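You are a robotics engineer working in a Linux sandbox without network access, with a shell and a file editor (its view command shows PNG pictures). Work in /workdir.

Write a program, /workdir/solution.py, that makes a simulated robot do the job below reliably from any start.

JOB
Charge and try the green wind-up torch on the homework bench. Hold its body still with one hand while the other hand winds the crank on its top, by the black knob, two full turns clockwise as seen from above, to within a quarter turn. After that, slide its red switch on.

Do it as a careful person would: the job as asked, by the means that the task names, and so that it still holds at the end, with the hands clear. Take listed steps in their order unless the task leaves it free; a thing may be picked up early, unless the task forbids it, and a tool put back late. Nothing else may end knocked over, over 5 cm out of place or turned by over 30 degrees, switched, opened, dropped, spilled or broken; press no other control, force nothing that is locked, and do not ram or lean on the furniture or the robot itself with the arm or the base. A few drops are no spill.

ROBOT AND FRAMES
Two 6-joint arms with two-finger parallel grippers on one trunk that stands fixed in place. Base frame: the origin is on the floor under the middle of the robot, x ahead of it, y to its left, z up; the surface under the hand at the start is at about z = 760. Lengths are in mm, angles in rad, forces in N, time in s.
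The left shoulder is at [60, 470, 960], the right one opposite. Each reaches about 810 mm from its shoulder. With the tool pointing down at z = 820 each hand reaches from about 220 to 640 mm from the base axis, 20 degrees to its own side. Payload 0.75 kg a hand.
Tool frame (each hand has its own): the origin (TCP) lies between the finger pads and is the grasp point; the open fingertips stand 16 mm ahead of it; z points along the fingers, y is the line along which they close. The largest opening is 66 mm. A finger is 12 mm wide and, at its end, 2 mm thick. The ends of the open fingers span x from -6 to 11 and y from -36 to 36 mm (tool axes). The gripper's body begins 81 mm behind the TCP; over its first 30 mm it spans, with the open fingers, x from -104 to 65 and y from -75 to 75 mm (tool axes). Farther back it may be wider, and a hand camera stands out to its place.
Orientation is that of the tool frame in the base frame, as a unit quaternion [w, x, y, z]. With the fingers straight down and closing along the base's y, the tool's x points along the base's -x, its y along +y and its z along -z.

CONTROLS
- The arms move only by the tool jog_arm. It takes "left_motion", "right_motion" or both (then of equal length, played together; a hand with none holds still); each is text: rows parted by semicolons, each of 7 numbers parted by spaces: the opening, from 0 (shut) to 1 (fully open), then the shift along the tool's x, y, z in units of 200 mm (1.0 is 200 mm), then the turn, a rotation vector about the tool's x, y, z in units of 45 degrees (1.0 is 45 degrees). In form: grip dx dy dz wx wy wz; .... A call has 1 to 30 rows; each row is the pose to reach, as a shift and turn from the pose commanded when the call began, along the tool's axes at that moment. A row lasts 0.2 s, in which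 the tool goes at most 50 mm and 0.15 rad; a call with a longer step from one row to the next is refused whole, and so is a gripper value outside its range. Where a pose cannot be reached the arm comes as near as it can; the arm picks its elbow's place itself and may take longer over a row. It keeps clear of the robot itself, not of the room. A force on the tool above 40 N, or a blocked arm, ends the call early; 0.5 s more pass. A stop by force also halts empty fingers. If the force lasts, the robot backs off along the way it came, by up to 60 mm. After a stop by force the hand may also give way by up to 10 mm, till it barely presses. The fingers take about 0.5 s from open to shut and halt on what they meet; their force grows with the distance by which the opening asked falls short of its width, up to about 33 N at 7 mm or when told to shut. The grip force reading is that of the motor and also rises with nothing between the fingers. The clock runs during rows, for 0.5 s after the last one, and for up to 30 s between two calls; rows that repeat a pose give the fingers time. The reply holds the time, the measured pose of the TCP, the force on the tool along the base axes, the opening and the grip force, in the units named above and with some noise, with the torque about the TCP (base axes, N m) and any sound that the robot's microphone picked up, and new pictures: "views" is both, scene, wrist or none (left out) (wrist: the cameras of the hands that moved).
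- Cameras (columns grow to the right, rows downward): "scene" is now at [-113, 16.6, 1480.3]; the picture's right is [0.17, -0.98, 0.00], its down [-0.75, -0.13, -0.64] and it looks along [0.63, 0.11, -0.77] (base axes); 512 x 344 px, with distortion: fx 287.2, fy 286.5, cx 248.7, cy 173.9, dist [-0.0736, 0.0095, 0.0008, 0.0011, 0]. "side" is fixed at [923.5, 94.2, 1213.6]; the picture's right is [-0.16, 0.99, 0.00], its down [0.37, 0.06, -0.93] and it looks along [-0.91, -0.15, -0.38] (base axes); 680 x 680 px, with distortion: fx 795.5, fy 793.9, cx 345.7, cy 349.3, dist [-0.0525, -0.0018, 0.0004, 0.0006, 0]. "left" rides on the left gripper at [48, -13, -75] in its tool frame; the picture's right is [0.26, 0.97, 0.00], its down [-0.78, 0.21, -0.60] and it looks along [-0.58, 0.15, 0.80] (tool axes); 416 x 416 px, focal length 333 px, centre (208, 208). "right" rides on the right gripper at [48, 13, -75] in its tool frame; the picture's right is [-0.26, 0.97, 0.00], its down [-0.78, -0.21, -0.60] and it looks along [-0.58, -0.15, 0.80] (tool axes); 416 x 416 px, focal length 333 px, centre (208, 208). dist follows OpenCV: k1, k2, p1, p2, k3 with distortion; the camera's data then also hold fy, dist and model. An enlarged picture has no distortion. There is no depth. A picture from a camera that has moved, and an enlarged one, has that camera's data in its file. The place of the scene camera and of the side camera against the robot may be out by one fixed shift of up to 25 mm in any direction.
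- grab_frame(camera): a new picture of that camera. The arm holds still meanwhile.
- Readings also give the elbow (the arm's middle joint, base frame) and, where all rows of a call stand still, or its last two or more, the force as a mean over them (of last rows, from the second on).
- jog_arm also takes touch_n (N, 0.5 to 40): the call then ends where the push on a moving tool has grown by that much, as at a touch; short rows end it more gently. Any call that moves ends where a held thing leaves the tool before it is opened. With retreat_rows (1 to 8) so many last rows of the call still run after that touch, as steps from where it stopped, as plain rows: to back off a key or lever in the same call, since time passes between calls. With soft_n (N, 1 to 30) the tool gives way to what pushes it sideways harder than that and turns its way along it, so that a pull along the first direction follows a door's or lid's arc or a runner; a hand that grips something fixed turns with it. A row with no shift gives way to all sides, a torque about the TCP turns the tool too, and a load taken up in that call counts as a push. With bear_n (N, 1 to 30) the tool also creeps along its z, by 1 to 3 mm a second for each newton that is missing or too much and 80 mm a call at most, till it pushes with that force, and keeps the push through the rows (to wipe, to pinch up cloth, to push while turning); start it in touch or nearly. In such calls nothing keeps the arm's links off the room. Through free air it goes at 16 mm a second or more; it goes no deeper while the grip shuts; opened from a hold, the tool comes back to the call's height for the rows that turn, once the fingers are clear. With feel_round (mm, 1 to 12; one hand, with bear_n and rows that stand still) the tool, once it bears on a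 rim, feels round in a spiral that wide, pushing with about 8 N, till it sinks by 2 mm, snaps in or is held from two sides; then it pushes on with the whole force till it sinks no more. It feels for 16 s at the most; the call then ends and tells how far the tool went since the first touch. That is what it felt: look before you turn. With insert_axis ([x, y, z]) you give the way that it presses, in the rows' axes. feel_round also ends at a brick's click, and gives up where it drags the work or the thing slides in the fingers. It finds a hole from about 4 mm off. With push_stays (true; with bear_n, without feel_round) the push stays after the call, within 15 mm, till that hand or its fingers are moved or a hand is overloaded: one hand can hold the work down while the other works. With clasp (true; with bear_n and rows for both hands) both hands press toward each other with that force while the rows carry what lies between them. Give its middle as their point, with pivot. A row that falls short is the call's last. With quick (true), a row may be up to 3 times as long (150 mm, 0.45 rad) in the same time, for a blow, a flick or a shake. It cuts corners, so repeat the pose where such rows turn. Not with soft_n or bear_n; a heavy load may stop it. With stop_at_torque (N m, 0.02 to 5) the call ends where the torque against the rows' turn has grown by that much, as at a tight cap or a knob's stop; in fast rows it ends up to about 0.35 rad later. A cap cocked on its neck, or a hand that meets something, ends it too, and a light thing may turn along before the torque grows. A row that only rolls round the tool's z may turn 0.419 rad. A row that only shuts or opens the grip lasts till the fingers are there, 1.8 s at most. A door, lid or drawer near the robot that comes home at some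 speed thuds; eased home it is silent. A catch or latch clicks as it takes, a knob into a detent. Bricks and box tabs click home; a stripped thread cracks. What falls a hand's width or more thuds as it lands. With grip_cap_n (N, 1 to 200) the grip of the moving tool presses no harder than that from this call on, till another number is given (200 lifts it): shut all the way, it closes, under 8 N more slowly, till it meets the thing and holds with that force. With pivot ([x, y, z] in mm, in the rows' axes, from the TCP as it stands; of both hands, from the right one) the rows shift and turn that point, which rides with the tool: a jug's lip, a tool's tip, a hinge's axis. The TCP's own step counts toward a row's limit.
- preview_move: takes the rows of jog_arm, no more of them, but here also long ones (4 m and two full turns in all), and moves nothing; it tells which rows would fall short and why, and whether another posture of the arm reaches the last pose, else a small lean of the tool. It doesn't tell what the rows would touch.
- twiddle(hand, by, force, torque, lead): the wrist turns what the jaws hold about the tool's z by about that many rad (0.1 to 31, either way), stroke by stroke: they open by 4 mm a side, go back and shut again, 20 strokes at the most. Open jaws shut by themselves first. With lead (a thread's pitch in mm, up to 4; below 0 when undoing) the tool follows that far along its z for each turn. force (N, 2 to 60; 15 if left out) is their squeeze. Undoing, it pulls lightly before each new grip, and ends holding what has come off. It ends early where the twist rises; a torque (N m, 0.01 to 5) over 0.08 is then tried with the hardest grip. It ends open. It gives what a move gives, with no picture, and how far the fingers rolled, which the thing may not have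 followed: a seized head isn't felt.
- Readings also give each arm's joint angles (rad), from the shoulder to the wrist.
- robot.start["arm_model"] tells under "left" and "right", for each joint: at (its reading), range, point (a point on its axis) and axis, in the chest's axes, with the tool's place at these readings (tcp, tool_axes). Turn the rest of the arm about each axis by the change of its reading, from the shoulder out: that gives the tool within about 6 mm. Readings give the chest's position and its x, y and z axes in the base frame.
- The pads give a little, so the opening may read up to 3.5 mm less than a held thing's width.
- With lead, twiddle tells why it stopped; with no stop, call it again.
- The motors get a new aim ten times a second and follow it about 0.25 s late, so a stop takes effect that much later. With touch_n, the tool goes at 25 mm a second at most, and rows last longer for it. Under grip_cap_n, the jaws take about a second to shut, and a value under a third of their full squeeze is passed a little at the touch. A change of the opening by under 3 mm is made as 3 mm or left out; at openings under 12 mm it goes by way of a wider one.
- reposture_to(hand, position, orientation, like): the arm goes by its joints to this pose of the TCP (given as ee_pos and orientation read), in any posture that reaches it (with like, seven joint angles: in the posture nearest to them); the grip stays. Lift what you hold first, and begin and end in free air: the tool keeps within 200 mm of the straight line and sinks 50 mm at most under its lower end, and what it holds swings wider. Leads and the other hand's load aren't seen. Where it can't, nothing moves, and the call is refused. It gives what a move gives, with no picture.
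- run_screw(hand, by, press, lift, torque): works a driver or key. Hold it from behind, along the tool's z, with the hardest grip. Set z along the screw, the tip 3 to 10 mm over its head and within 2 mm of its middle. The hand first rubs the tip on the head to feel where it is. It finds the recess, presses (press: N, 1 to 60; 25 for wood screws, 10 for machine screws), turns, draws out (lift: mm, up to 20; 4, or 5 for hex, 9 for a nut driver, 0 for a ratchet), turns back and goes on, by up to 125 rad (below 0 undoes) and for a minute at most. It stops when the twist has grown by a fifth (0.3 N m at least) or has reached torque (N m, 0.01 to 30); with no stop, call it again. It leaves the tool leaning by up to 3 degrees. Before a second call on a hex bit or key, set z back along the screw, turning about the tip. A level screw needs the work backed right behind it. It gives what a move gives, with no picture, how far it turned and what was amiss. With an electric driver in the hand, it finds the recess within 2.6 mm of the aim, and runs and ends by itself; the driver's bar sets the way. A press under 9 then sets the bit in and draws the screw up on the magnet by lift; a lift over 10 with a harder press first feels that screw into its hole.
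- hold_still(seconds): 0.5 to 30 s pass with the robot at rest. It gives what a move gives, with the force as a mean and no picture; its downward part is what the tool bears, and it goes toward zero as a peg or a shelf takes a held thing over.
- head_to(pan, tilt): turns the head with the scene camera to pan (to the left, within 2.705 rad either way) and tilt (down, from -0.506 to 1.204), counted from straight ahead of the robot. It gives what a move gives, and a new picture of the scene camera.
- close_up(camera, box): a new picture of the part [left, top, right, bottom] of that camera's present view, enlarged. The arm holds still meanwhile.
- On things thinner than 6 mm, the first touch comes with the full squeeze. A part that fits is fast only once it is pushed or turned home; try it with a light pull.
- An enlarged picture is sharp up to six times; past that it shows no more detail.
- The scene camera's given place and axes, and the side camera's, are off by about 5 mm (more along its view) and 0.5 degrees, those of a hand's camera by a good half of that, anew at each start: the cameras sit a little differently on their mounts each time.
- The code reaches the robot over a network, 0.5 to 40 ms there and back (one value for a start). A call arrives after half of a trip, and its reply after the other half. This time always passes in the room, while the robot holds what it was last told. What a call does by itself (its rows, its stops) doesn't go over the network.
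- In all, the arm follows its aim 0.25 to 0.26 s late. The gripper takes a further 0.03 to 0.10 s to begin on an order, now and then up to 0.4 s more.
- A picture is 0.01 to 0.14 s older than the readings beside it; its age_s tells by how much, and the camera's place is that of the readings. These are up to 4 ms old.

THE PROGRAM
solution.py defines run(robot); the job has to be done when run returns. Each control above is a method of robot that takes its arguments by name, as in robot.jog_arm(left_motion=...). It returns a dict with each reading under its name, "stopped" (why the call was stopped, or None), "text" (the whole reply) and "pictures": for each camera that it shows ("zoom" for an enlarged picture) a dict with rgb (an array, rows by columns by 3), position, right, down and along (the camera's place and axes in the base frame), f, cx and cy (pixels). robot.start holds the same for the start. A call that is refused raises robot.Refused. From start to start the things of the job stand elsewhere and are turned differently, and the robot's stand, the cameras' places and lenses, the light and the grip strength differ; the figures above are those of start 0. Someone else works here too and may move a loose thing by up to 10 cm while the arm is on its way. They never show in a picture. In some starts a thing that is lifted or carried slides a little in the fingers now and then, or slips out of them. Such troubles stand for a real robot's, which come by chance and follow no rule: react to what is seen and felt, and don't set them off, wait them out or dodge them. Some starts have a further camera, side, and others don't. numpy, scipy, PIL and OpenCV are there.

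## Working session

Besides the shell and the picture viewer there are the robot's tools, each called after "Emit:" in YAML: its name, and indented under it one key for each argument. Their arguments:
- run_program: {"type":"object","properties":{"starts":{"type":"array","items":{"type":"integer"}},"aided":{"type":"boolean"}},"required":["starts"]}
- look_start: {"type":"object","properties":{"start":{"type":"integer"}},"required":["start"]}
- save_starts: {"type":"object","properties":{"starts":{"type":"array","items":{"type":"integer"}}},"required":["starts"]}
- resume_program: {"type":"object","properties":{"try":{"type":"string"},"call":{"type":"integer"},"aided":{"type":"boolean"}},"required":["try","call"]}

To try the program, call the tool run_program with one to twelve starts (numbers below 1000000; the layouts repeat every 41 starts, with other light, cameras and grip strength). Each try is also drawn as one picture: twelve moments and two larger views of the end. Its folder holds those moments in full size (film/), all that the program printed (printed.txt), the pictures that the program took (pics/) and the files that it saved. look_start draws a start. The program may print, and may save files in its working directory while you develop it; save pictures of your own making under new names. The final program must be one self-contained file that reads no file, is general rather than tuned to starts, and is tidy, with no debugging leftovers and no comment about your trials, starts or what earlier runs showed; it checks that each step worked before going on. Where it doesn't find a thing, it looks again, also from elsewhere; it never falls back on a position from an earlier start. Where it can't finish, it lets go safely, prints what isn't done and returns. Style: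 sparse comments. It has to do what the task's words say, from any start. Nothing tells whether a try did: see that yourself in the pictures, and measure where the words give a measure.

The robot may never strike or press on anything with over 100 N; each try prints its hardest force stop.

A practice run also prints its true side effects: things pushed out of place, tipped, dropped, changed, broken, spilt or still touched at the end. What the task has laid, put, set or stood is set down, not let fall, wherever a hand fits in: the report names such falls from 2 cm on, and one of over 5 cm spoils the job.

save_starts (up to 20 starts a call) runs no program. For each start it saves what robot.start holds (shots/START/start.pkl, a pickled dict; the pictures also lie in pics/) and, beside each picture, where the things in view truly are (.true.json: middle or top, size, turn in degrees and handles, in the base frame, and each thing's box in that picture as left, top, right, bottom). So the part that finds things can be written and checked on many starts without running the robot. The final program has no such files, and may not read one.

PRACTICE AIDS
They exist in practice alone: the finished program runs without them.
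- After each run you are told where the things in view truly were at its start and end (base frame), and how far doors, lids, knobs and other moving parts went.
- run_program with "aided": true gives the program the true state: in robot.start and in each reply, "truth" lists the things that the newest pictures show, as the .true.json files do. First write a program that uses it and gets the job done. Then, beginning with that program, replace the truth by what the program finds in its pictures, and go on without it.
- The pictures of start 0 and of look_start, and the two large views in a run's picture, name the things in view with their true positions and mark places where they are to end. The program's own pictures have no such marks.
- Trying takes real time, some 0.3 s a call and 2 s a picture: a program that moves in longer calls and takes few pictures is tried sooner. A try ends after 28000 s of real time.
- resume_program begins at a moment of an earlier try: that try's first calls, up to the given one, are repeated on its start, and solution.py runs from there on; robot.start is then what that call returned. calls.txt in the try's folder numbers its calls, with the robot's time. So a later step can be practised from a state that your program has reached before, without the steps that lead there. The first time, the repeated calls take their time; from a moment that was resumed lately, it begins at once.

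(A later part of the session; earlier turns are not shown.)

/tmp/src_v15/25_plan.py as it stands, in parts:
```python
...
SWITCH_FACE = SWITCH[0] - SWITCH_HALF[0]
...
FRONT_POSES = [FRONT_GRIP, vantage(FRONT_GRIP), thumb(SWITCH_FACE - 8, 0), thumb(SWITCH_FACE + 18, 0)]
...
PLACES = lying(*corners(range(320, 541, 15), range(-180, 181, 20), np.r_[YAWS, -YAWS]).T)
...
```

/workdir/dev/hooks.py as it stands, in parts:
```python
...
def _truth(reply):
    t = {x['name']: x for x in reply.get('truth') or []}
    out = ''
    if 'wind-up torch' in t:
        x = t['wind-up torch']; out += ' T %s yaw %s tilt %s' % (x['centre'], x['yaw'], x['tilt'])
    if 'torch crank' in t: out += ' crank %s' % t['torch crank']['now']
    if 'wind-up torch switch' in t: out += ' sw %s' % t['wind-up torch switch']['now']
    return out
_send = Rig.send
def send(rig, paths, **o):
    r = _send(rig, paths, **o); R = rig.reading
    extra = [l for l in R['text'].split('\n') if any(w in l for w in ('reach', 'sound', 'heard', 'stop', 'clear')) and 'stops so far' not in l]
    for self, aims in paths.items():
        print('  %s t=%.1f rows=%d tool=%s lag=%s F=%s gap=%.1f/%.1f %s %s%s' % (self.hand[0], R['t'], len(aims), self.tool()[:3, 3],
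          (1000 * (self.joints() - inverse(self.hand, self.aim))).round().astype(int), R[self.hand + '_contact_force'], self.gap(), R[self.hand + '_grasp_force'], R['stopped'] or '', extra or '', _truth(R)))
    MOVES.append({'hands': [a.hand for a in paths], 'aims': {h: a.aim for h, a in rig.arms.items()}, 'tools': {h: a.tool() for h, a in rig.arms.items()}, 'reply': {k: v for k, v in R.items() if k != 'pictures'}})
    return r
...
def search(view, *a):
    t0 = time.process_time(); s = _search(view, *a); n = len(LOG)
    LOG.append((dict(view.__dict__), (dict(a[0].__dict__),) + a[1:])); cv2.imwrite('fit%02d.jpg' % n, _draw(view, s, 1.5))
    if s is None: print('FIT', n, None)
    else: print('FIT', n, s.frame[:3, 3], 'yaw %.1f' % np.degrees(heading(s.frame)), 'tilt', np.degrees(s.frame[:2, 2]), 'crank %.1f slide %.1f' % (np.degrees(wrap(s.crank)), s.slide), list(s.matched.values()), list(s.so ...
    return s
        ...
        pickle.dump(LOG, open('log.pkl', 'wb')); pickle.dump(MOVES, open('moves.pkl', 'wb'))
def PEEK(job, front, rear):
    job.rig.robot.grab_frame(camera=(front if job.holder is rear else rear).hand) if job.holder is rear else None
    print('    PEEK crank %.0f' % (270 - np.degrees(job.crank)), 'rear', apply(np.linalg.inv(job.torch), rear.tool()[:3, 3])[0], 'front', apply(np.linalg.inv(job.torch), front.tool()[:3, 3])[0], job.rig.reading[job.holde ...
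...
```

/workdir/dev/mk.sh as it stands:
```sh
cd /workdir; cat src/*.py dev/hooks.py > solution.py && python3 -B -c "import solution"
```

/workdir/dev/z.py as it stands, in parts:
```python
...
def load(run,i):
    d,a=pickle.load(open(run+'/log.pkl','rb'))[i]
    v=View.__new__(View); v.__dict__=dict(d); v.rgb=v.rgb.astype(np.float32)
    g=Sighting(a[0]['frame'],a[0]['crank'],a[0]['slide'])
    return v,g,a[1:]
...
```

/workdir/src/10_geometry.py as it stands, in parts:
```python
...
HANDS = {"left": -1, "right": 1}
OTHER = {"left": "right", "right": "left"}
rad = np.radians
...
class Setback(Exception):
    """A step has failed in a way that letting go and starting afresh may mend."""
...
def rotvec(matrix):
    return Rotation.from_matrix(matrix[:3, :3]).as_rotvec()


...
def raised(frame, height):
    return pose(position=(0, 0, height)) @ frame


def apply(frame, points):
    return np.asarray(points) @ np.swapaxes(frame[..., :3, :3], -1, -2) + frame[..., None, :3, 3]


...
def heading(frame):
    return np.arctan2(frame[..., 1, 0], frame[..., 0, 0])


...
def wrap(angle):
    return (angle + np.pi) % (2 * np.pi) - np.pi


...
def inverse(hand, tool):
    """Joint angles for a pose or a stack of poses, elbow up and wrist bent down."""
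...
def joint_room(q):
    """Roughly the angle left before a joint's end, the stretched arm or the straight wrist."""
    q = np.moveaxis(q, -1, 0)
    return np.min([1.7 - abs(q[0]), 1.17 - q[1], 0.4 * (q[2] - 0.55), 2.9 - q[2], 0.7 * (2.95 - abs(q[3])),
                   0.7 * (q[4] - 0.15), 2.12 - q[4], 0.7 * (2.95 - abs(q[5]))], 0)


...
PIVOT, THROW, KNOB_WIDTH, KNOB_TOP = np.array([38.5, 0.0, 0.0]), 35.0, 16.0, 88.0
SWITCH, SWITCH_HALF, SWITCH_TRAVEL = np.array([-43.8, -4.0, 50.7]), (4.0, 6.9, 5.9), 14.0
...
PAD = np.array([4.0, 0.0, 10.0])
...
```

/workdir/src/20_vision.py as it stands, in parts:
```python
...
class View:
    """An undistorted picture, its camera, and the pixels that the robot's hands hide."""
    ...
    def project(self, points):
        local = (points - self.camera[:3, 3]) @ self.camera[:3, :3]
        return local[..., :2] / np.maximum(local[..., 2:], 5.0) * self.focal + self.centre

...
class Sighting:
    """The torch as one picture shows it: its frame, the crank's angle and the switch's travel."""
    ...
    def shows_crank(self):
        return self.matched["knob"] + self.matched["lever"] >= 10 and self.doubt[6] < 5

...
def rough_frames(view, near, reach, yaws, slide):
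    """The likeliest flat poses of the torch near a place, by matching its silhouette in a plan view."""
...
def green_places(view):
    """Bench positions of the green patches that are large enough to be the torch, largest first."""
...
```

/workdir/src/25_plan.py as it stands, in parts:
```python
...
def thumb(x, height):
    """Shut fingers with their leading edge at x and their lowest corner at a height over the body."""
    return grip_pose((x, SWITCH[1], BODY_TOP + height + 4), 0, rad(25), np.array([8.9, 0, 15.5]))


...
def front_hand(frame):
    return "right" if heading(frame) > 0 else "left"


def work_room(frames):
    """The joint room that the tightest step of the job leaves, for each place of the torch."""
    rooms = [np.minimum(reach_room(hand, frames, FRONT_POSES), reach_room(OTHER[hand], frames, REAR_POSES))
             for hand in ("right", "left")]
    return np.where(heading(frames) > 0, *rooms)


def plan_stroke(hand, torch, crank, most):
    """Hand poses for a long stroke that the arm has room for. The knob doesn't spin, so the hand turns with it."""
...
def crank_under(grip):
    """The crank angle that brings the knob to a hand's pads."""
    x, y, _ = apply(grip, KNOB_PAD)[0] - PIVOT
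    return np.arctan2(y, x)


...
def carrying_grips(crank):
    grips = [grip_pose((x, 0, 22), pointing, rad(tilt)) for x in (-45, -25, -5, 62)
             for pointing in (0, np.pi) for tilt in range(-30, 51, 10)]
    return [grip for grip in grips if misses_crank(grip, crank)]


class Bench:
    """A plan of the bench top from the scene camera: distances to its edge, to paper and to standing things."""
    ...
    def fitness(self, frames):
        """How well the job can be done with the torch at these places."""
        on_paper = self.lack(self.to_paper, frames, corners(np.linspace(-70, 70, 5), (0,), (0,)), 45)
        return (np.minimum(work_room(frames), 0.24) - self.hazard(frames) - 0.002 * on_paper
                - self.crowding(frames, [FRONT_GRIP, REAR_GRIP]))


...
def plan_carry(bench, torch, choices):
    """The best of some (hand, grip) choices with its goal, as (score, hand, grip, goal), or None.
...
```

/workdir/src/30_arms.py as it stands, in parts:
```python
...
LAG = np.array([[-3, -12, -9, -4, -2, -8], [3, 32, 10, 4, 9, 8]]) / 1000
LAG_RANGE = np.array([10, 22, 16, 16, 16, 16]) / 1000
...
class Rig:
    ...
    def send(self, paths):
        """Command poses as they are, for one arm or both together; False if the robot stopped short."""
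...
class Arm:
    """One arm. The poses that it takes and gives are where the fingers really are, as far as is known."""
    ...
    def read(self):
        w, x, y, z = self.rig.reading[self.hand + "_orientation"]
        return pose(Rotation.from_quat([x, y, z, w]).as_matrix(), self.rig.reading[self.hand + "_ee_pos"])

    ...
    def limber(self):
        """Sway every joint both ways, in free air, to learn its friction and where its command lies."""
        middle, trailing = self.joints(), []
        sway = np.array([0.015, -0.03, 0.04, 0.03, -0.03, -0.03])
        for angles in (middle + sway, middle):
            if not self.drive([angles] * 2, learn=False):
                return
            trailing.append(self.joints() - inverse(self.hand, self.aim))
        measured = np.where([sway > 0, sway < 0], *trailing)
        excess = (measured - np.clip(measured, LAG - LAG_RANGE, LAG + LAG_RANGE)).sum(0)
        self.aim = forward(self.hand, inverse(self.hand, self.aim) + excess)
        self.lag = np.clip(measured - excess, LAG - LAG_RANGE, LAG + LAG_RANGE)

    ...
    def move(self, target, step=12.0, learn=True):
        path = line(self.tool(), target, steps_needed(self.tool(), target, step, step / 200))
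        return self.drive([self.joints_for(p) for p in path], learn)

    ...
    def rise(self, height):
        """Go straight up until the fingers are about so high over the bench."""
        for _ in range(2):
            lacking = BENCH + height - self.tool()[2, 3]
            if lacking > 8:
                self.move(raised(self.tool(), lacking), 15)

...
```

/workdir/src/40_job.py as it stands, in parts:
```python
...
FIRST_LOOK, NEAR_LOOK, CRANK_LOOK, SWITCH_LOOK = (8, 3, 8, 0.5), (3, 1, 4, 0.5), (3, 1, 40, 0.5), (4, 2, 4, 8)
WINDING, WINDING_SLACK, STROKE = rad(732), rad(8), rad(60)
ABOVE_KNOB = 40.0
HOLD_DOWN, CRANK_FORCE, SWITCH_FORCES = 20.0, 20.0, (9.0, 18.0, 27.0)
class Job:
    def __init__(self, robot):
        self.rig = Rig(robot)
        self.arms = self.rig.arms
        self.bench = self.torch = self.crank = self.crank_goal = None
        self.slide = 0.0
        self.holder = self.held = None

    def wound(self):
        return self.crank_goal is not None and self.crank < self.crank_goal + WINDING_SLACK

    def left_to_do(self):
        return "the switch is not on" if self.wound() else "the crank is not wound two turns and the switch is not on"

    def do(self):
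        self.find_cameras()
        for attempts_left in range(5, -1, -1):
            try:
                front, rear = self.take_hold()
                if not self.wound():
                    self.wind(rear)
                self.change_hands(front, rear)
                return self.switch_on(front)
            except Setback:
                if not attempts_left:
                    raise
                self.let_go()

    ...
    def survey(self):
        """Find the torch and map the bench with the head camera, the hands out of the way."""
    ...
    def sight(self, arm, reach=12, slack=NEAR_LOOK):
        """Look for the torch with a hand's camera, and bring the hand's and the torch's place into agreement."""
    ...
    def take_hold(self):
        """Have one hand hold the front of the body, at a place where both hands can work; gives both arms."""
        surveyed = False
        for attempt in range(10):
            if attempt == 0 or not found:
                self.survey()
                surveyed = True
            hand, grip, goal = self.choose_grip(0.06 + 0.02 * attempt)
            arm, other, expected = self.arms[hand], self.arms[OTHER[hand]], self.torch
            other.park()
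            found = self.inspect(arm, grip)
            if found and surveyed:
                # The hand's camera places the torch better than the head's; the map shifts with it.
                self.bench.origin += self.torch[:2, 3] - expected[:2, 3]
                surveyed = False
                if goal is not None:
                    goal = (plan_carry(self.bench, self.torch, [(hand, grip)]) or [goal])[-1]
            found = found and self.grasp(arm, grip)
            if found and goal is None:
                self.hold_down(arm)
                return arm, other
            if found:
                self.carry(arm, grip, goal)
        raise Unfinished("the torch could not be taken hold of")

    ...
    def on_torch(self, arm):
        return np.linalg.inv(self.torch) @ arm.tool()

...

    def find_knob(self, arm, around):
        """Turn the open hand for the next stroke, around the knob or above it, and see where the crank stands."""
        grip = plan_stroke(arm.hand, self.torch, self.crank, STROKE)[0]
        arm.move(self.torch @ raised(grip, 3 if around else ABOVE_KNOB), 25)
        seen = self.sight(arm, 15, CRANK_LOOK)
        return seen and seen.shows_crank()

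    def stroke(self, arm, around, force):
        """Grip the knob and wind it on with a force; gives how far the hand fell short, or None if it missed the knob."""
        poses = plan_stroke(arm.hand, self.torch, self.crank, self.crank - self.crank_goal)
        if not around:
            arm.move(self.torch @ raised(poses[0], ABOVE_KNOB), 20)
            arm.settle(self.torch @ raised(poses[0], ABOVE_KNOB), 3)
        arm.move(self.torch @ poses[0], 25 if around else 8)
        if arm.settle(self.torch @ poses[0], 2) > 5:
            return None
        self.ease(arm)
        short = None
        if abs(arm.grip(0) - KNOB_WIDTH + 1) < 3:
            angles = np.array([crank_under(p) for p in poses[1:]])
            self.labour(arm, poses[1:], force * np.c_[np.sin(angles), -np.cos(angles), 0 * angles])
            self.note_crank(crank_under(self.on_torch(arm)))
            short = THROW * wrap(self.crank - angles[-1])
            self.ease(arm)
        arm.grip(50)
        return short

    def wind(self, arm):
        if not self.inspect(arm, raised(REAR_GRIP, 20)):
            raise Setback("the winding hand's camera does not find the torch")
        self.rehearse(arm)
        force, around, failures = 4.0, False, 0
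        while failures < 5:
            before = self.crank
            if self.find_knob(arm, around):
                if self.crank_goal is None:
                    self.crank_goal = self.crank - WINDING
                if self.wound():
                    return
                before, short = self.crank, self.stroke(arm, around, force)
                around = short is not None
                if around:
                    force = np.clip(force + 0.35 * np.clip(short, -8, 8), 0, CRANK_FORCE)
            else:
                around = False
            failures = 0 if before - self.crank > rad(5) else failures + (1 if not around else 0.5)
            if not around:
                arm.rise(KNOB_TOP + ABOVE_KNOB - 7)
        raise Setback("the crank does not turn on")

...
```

```bash
cd /workdir && python3 - <<'E'
def sub(path, old, new, count=1):
    s=open(path).read(); assert s.count(old)>=1, (path, old); open(path,'w').write(s.replace(old,new,count))
a='src/30_arms.py'
sub(a,'''        excess = (measured - np.clip(measured, LAG - LAG_RANGE, LAG + LAG_RANGE)).sum(0)
''','''        shift = (measured - LAG).mean(0)
        excess = shift - np.clip(shift, -LAG_RANGE / 2, LAG_RANGE / 2)
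''')
j='src/40_job.py'
sub(j,'''        self.slide = 0.0
        self.holder = self.held = None

    def wound(self):
        return self.crank_goal is not None and self.crank < self.crank_goal + WINDING_SLACK
''','''        self.slide, self.wound = 0.0, False
        self.holder = self.held = None
''')
sub(j,'if self.wound() else','if self.wound else')
sub(j,'if not self.wound():','if not self.wound:')
sub(j,'''        surveyed = False
        for attempt in range(10):
            if attempt == 0 or not found:
                self.survey()
                surveyed = True
''','''        found = None
        for attempt in range(10):
            surveyed = not found
            if surveyed:
                self.survey()
''')
sub(j,'''                surveyed = False
                if goal''','''                if goal''')
s=open(j).read()
i0=s.index('    def find_knob'); i1=s.index('    def stroke')
s=s[:i0]+'''    def find_knob(self, arm, height):
        """Turn the open hand for the next stroke, around the knob or above it, and see where the crank stands."""
        arm.move(self.torch @ raised(plan_stroke(arm.hand, self.torch, self.crank, STROKE)[0], height), 25)
        seen = self.sight(arm, 15, CRANK_LOOK)
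        return seen and seen.shows_crank()

'''+s[i1:]
i0=s.index('        force, around, failures'); i1=s.index('        raise Setback("the crank does not turn on")')
s=s[:i0]+'''        force, around, reached, idle = 4.0, False, np.inf, 0
        while idle < 8:
            short, idle = None, idle + 1
            if self.find_knob(arm, 3 if around else ABOVE_KNOB + 5 * idle):
                if self.crank_goal is None:
                    self.crank_goal = self.crank - WINDING
                if self.crank < self.crank_goal + WINDING_SLACK:
                    self.wound = True
                    return
                if self.crank < reached - rad(5):
                    reached, idle = self.crank, 0
                short = self.stroke(arm, around, force)
            around = short is not None
            if around:
                force = np.clip(force + 0.35 * np.clip(short, -8, 8), 0, CRANK_FORCE)
            else:
                arm.rise(KNOB_TOP + 35)
'''+s[i1:]
s=s.replace("the crank does not turn on","the crank does not go round")
open(j,'w').write(s)

h='dev/hooks.py'
s=open(h).read()
s=s.replace("def send(rig, paths, **o):\n    r = _send(rig, paths, **o)","def send(rig, paths):\n    r = _send(rig, paths)")
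s=s.replace("list(s.sought.values()), s.doubt,","list(s.sought.values()), s.doubt, 'g %.2f %.2f' % (s.green_inside, s.green_around),")
s=s.replace("    for self, aims in paths.items():\n        print(","    for self, aims in paths.items():\n        print(")
s=s[:s.index('def PEEK')]+'''_labour = Job.labour
def labour(self, arm, poses, forces):
    r = _labour(self, arm, poses, forces)
    print('    LABOUR f=%.1f' % np.linalg.norm(forces[-1]), 'err', self.on_torch(arm)[:3, 3] - poses[-1][:3, 3], 'torch', self.torch[:2, 3], '%.1f' % np.degrees(heading(self.torch)), 'crank %.0f' % (-90 - np.degrees(self.crank)) if not self.wound else 'travel %.1f' % (self.on_torch(arm)[0, 3] - thumb(SWITCH_FACE, 0)[0, 3]), _truth(self.rig.reading))
    if SIDE and self.wound and 'side' in self.rig.robot.start['pictures']:
        v = View(self.rig.robot.start['pictures']['side']); c = v.project(apply(self.torch, SWITCH)[0])
        self.rig.robot.close_up(camera='side', box=[int(x) for x in np.r_[c - 60, c + 60]])
    return r
Job.labour = labour
SIDE = False
_limber = Arm.limber
def limber(self):
    _limber(self); print('    LAGS', self.hand, (self.lag * 1000).round().astype(int).tolist())
Arm.limber = limber
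_cal = Arm.calibrate
def calibrate(self, s):
    _cal(self, s); print('    BIAS', self.hand, np.degrees(self.bias), len(s))
Arm.calibrate = calibrate
for _name in ('survey', 'inspect', 'grasp', 'release', 'carry', 'wind', 'switch_on', 'let_go', 'sight', 'rehearse', 'change_hands', 'push_switch'):
    def _wrap(name, f):
        def g(self, *a, **k):
            if name != 'sight': print('>>', name, *[x.hand for x in a if isinstance(x, Arm)], *['%s/%.0f/%.0f' % (x[:3, 3], np.degrees(heading(x)), np.degrees(np.arcsin(x[2, 0]))) for x in a if isinstance(x, np.ndarray)])
            try: r = f(self, *a, **k)
            except Setback as e:
                print('!! SETBACK', name, e); raise
            if name == 'sight': print('    corr', a[0].hand, a[0].offset, np.degrees(rotvec(a[0].twist))) if r else print('!! NOSIGHT')
            return r
        return g
    setattr(Job, _name, _wrap(_name, getattr(Job, _name)))
'''
open(h,'w').write(s)
E
sh dev/mk.sh
cat > dev/tp3.py <<'E'
import sys; sys.path.insert(0,'/workdir/dev')
from tv import *
ALL=rad(np.arange(0,360,10))
G=carrying_grips(rad(-90)); print(len(G))
for i in range(41):
    s=pickle.load(open(f'shots/{i}/start.pkl','rb')); t0=time.time()
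    T={t['name']:t for t in json.load(open(f'shots/{i}/pics/000_scene.true.json'))['things']}
    v=View(s['pictures']['scene']); pl=green_places(v); f=rough_frames(v,pl[0],40,ALL,0)[0]
    f=rough_frames(v,f[:3,3],15,heading(f)+rad(np.arange(-8,9,2)),0)[0]
    b=Bench(v,Sighting(f,rad(-90),0)); d=np.array(T['wind-up torch']['centre'][:2])-f[:2,3]; b.origin+=d; f[:2,3]+=d
    out='%2d %s %4d best %.2f |'%(i,f[:2,3].round(),np.degrees(heading(f)),b.fitness(PLACES).max())
    for attempt in range(4):
        if b.fitness(f[None])[0]>b.fitness(PLACES).max()-.06-.02*attempt and work_room(f[None])[0]>.02: break
        plan=plan_carry(b,f,[(h,g) for h in HANDS for g in G])
        if plan is None: out+=' NONE'; break
        g=plan[2]; q=inverse(plan[1],f@g); f=plan[3]
        out+=' %s x%.0f t%.0f q3 %.2f ->%s %d'%(plan[1][0],apply(g,PAD)[0,0],np.degrees(np.arcsin(g[2,0])),q[2],f[:2,3],np.degrees(heading(f)))
    h=OTHER[front_hand(f)]; c=rad(-90); L=[]; Q=[]
    while c>rad(-450):
        P=plan_stroke(h,f,c,rad(60)); l=wrap(c-crank_under(P[-1])); L.append(round(np.degrees(l))); c-=l; Q+=list(inverse(h,f@np.array(P)))
    Q=np.array(Q)
    print(out,'| fit %.2f room %.2f'%(b.fitness(f[None])[0],work_room(f[None])[0]),L,'q3 %.2f room %.2f'%(Q[:,2].min(),joint_room(Q).min()),'front q3 %.2f'%inverse(OTHER[h],f@np.array(FRONT_POSES))[:,2].min())
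E
python3 dev/tp3.py
```

```text
38
 0 [385. -29.] -164 best 0.24 | r x-5 t0 q3 1.01 ->[410. -60.] -90 | fit 0.24 room 0.26 [40, 50, 50, 50, 50, 50, 50, 40] q3 1.16 room 0.18 front q3 1.20
 1 [436.  60.]   78 best 0.24 | | fit 0.21 room 0.21 [50, 60, 60, 60, 60, 50, 50] q3 1.04 room 0.20 front q3 1.16
 2 [525. -38.] -114 best 0.24 | r x62 t20 q3 1.33 ->[455.   0.] -100 | fit 0.24 room 0.24 [40, 40, 40, 40, 40, 40, 40, 40, 40, 40] q3 1.03 room 0.18 front q3 1.15
 3 [393. -39.]  150 best 0.24 | r x-5 t0 q3 1.09 ->[380. -20.] 90 | fit 0.24 room 0.26 [50, 50, 40, 40, 40, 40, 40, 50, 50] q3 0.98 room 0.17 front q3 1.62
 4 [426.  59.] -136 best 0.24 | l x-5 t10 q3 1.05 ->[410.  60.] -90 | fit 0.24 room 0.25 [50, 40, 40, 30, 30, 40, 40, 40, 40, 50] q3 0.97 room 0.17 front q3 1.67
 5 [ 379. -461.]  -40 best -0.06 | r x-5 t0 q3 2.25 ->[ 470. -180.] -45 r x-5 t0 q3 1.39 ->[ 470. -180.] -45 r x-5 t0 q3 1.39 ->[ 470. -180.] -45 r x-5 t0 q3 1.39 ->[ 470. -180.] -45 | fit -0.14 room -0.14 [50, 50, 40, 30, 30, 30, 30, 30, 30, 40, 50] q3 0.58 room 0.01 front q3 0.20
 6 [454. -70.]  -46 best 0.24 | r x-5 t0 q3 0.96 ->[410. -40.] -90 | fit 0.24 room 0.30 [40, 50, 50, 50, 50, 50, 40, 40] q3 1.08 room 0.19 front q3 1.30
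 7 [405.  78.]  150 best 0.24 | l x-5 t0 q3 1.20 ->[410.  60.] 90 | fit 0.23 room 0.24 [50, 50, 50, 40, 50, 50, 50, 50] q3 1.16 room 0.17 front q3 1.16
 8 [537. -41.] -120 best 0.24 | r x62 t20 q3 1.32 ->[470.  20.] -100 | fit 0.24 room 0.24 [40, 50, 40, 30, 30, 30, 40, 40, 40, 40] q3 0.98 room 0.16 front q3 1.15
 9 [536.  18.]  -90 best 0.24 | l x-25 t40 q3 1.00 ->[470.  20.] -100 | fit 0.24 room 0.24 [40, 50, 40, 30, 30, 30, 40, 40, 40, 40] q3 0.98 room 0.16 front q3 1.15
10 [431. 159.]   29 best 0.24 | l x62 t20 q3 1.09 ->[455.  40.] 80 | fit 0.24 room 0.24 [40, 50, 60, 60, 60, 50, 40, 40] q3 1.00 room 0.18 front q3 1.15
11 [ 427. -112.]   -2 best 0.24 | r x-5 t0 q3 1.35 ->[410. -60.] -90 | fit 0.24 room 0.26 [40, 50, 50, 50, 50, 50, 50, 40] q3 1.16 room 0.18 front q3 1.20
12 [350.  23.]   90 best 0.24 | | fit 0.23 room 0.23 [40, 40, 40, 40, 40, 40, 40, 40, 40, 40] q3 1.34 room 0.18 front q3 1.56
13 [372. 129.]  164 best 0.24 | l x-5 t0 q3 1.56 ->[380.  80.] 90 | fit 0.24 room 0.26 [50, 50, 40, 40, 40, 50, 50, 50] q3 1.40 room 0.18 front q3 1.19
14 [383. -64.]  146 best 0.24 | r x-5 t0 q3 1.27 ->[380. -60.] 90 | fit 0.24 room 0.27 [30, 40, 50, 40, 40, 40, 40, 40, 40, 30] q3 0.97 room 0.17 front q3 1.76
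15 [490.  69.] -107 best 0.24 | l x-5 t30 q3 1.06 ->[455.  40.] -100 | fit 0.24 room 0.24 [40, 40, 40, 30, 30, 30, 30, 40, 40, 40, 40] q3 1.00 room 0.18 front q3 1.31
16 [513. -25.]  -36 best 0.24 | l x-25 t-30 q3 1.08 ->[470.  20.] -100 | fit 0.24 room 0.24 [40, 50, 40, 30, 30, 30, 40, 40, 40, 40] q3 0.98 room 0.16 front q3 1.15
17 [455. -44.]   27 best 0.24 | r x-5 t-10 q3 1.09 ->[425. -40.] 90 | fit 0.24 room 0.26 [40, 40, 50, 50, 40, 50, 40, 40, 40] q3 0.97 room 0.17 front q3 1.52
18 [466. 100.]  152 best 0.24 | l x-5 t0 q3 0.99 ->[410.  60.] 90 | fit 0.24 room 0.24 [50, 50, 50, 40, 50, 50, 50, 50] q3 1.16 room 0.17 front q3 1.16
19 [362. -27.]  115 best 0.24 | r x-5 t10 q3 1.30 ->[380. -20.] 90 | fit 0.24 room 0.26 [50, 50, 40, 40, 40, 40, 40, 50, 50] q3 0.98 room 0.17 front q3 1.62
20 [425. -83.]  -73 best 0.24 | l x-5 t30 q3 1.02 ->[455. -40.] -80 | fit 0.24 room 0.25 [60, 60, 50, 40, 50, 50, 60] q3 0.97 room 0.17 front q3 1.18
21 [454.   9.]  -48 best 0.24 | l x-25 t-10 q3 1.06 ->[440.  20.] -90 | fit 0.24 room 0.26 [50, 50, 40, 40, 40, 40, 50, 50, 50] q3 0.98 room 0.17 front q3 1.42
22 [453. 130.] -126 best 0.19 | l x-5 t30 q3 1.26 ->[455.  40.] -100 | fit 0.19 room 0.24 [40, 40, 40, 30, 30, 30, 30, 40, 40, 40, 40] q3 1.00 room 0.18 front q3 1.31
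23 [508. -29.] -102 best 0.12 | r x62 t20 q3 1.28 ->[485. -40.] -80 | fit 0.12 room 0.18 [60, 50, 40, 30, 30, 40, 50, 50, 60] q3 0.97 room 0.17 front q3 1.02
24 [337. 132.]   54 best 0.20 | l x-5 t0 q3 1.71 ->[380. 120.] 80 | fit 0.18 room 0.18 [60, 60, 60, 60, 60, 60, 60] q3 1.34 room 0.18 front q3 1.03
25 [454.  41.]  -42 best 0.24 | l x-5 t-10 q3 1.09 ->[425.  40.] -90 | fit 0.24 room 0.26 [50, 50, 40, 40, 30, 40, 50, 40, 50] q3 0.97 room 0.17 front q3 1.55
26 [390.  18.] -111 best 0.24 | l x-5 t20 q3 1.26 ->[455.  20.] -100 | fit 0.24 room 0.25 [40, 50, 40, 30, 30, 30, 40, 40, 40, 40] q3 0.99 room 0.17 front q3 1.24
27 [499. 227.]  -57 best 0.24 | l x-5 t30 q3 1.87 ->[425. -20.] -90 | fit 0.24 room 0.31 [50, 50, 50, 50, 50, 50, 40, 40] q3 0.99 room 0.17 front q3 1.32
28 [431.  80.]  -92 best 0.24 | l x-5 t10 q3 1.35 ->[425.  40.] -90 | fit 0.24 room 0.26 [50, 50, 40, 40, 30, 40, 50, 40, 50] q3 0.97 room 0.17 front q3 1.55
29 [488. 254.]  -32 best 0.22 | l x-5 t0 q3 1.51 ->[395.  80.] -90 | fit 0.21 room 0.24 [50, 40, 40, 30, 30, 30, 40, 40, 40, 40] q3 1.00 room 0.17 front q3 1.79
30 [388.  -7.] -134 best 0.24 | l x-5 t40 q3 0.90 ->[395.   0.] -90 | fit 0.24 room 0.29 [40, 50, 50, 50, 50, 40, 40, 40, 40] q3 0.99 room 0.17 front q3 1.52
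31 [525. -27.]  -14 best 0.24 | l x-45 t-30 q3 0.95 ->[455. -40.] -80 | fit 0.24 room 0.25 [60, 60, 50, 40, 50, 50, 60] q3 0.97 room 0.17 front q3 1.18
32 [443. -64.]  -62 best 0.24 | r x-45 t20 q3 1.07 ->[440. -60.] -80 | fit 0.24 room 0.24 [60, 60, 60, 50, 60, 60, 60] q3 0.97 room 0.17 front q3 1.15
33 [437. -50.] -149 best 0.24 | r x-5 t0 q3 0.85 ->[425. -40.] -90 | fit 0.24 room 0.27 [50, 50, 50, 50, 50, 50, 50, 50] q3 1.07 room 0.18 front q3 1.23
34 [387.  89.]  -22 best 0.24 | l x-5 t0 q3 1.38 ->[380.  80.] -90 | fit 0.24 room 0.26 [40, 40, 40, 30, 30, 30, 40, 40, 40, 40] q3 1.02 room 0.17 front q3 1.84
35 [ 429. -107.]  176 best 0.24 | r x-5 t10 q3 1.07 ->[425. -40.] 90 | fit 0.24 room 0.26 [40, 40, 50, 50, 40, 50, 40, 40, 40] q3 0.97 room 0.17 front q3 1.52
36 [437. 112.]   -4 best 0.24 | l x-5 t0 q3 1.27 ->[410.  60.] -90 | fit 0.24 room 0.25 [50, 40, 40, 30, 30, 40, 40, 40, 40, 50] q3 0.97 room 0.17 front q3 1.67
37 [392.  22.]   57 best 0.24 | l x-45 t20 q3 1.08 ->[395.  20.] 90 | fit 0.24 room 0.29 [50, 50, 40, 40, 40, 40, 50, 50, 50] q3 1.10 room 0.18 front q3 1.41
38 [406. -10.]  -92 best 0.24 | l x-5 t30 q3 1.36 ->[470.  20.] -100 | fit 0.24 room 0.24 [40, 50, 40, 30, 30, 30, 40, 40, 40, 40] q3 0.98 room 0.16 front q3 1.15
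39 [523. -66.]  180 best 0.24 | r x62 t-30 q3 1.38 ->[455.  40.] -100 | fit 0.24 room 0.24 [40, 40, 40, 30, 30, 30, 30, 40, 40, 40, 40] q3 1.00 room 0.18 front q3 1.31
40 [416. -43.]   96 best 0.24 | | fit 0.24 room 0.24 [40, 40, 50, 40, 40, 40, 40, 40, 40] q3 0.96 room 0.16 front q3 1.51
```

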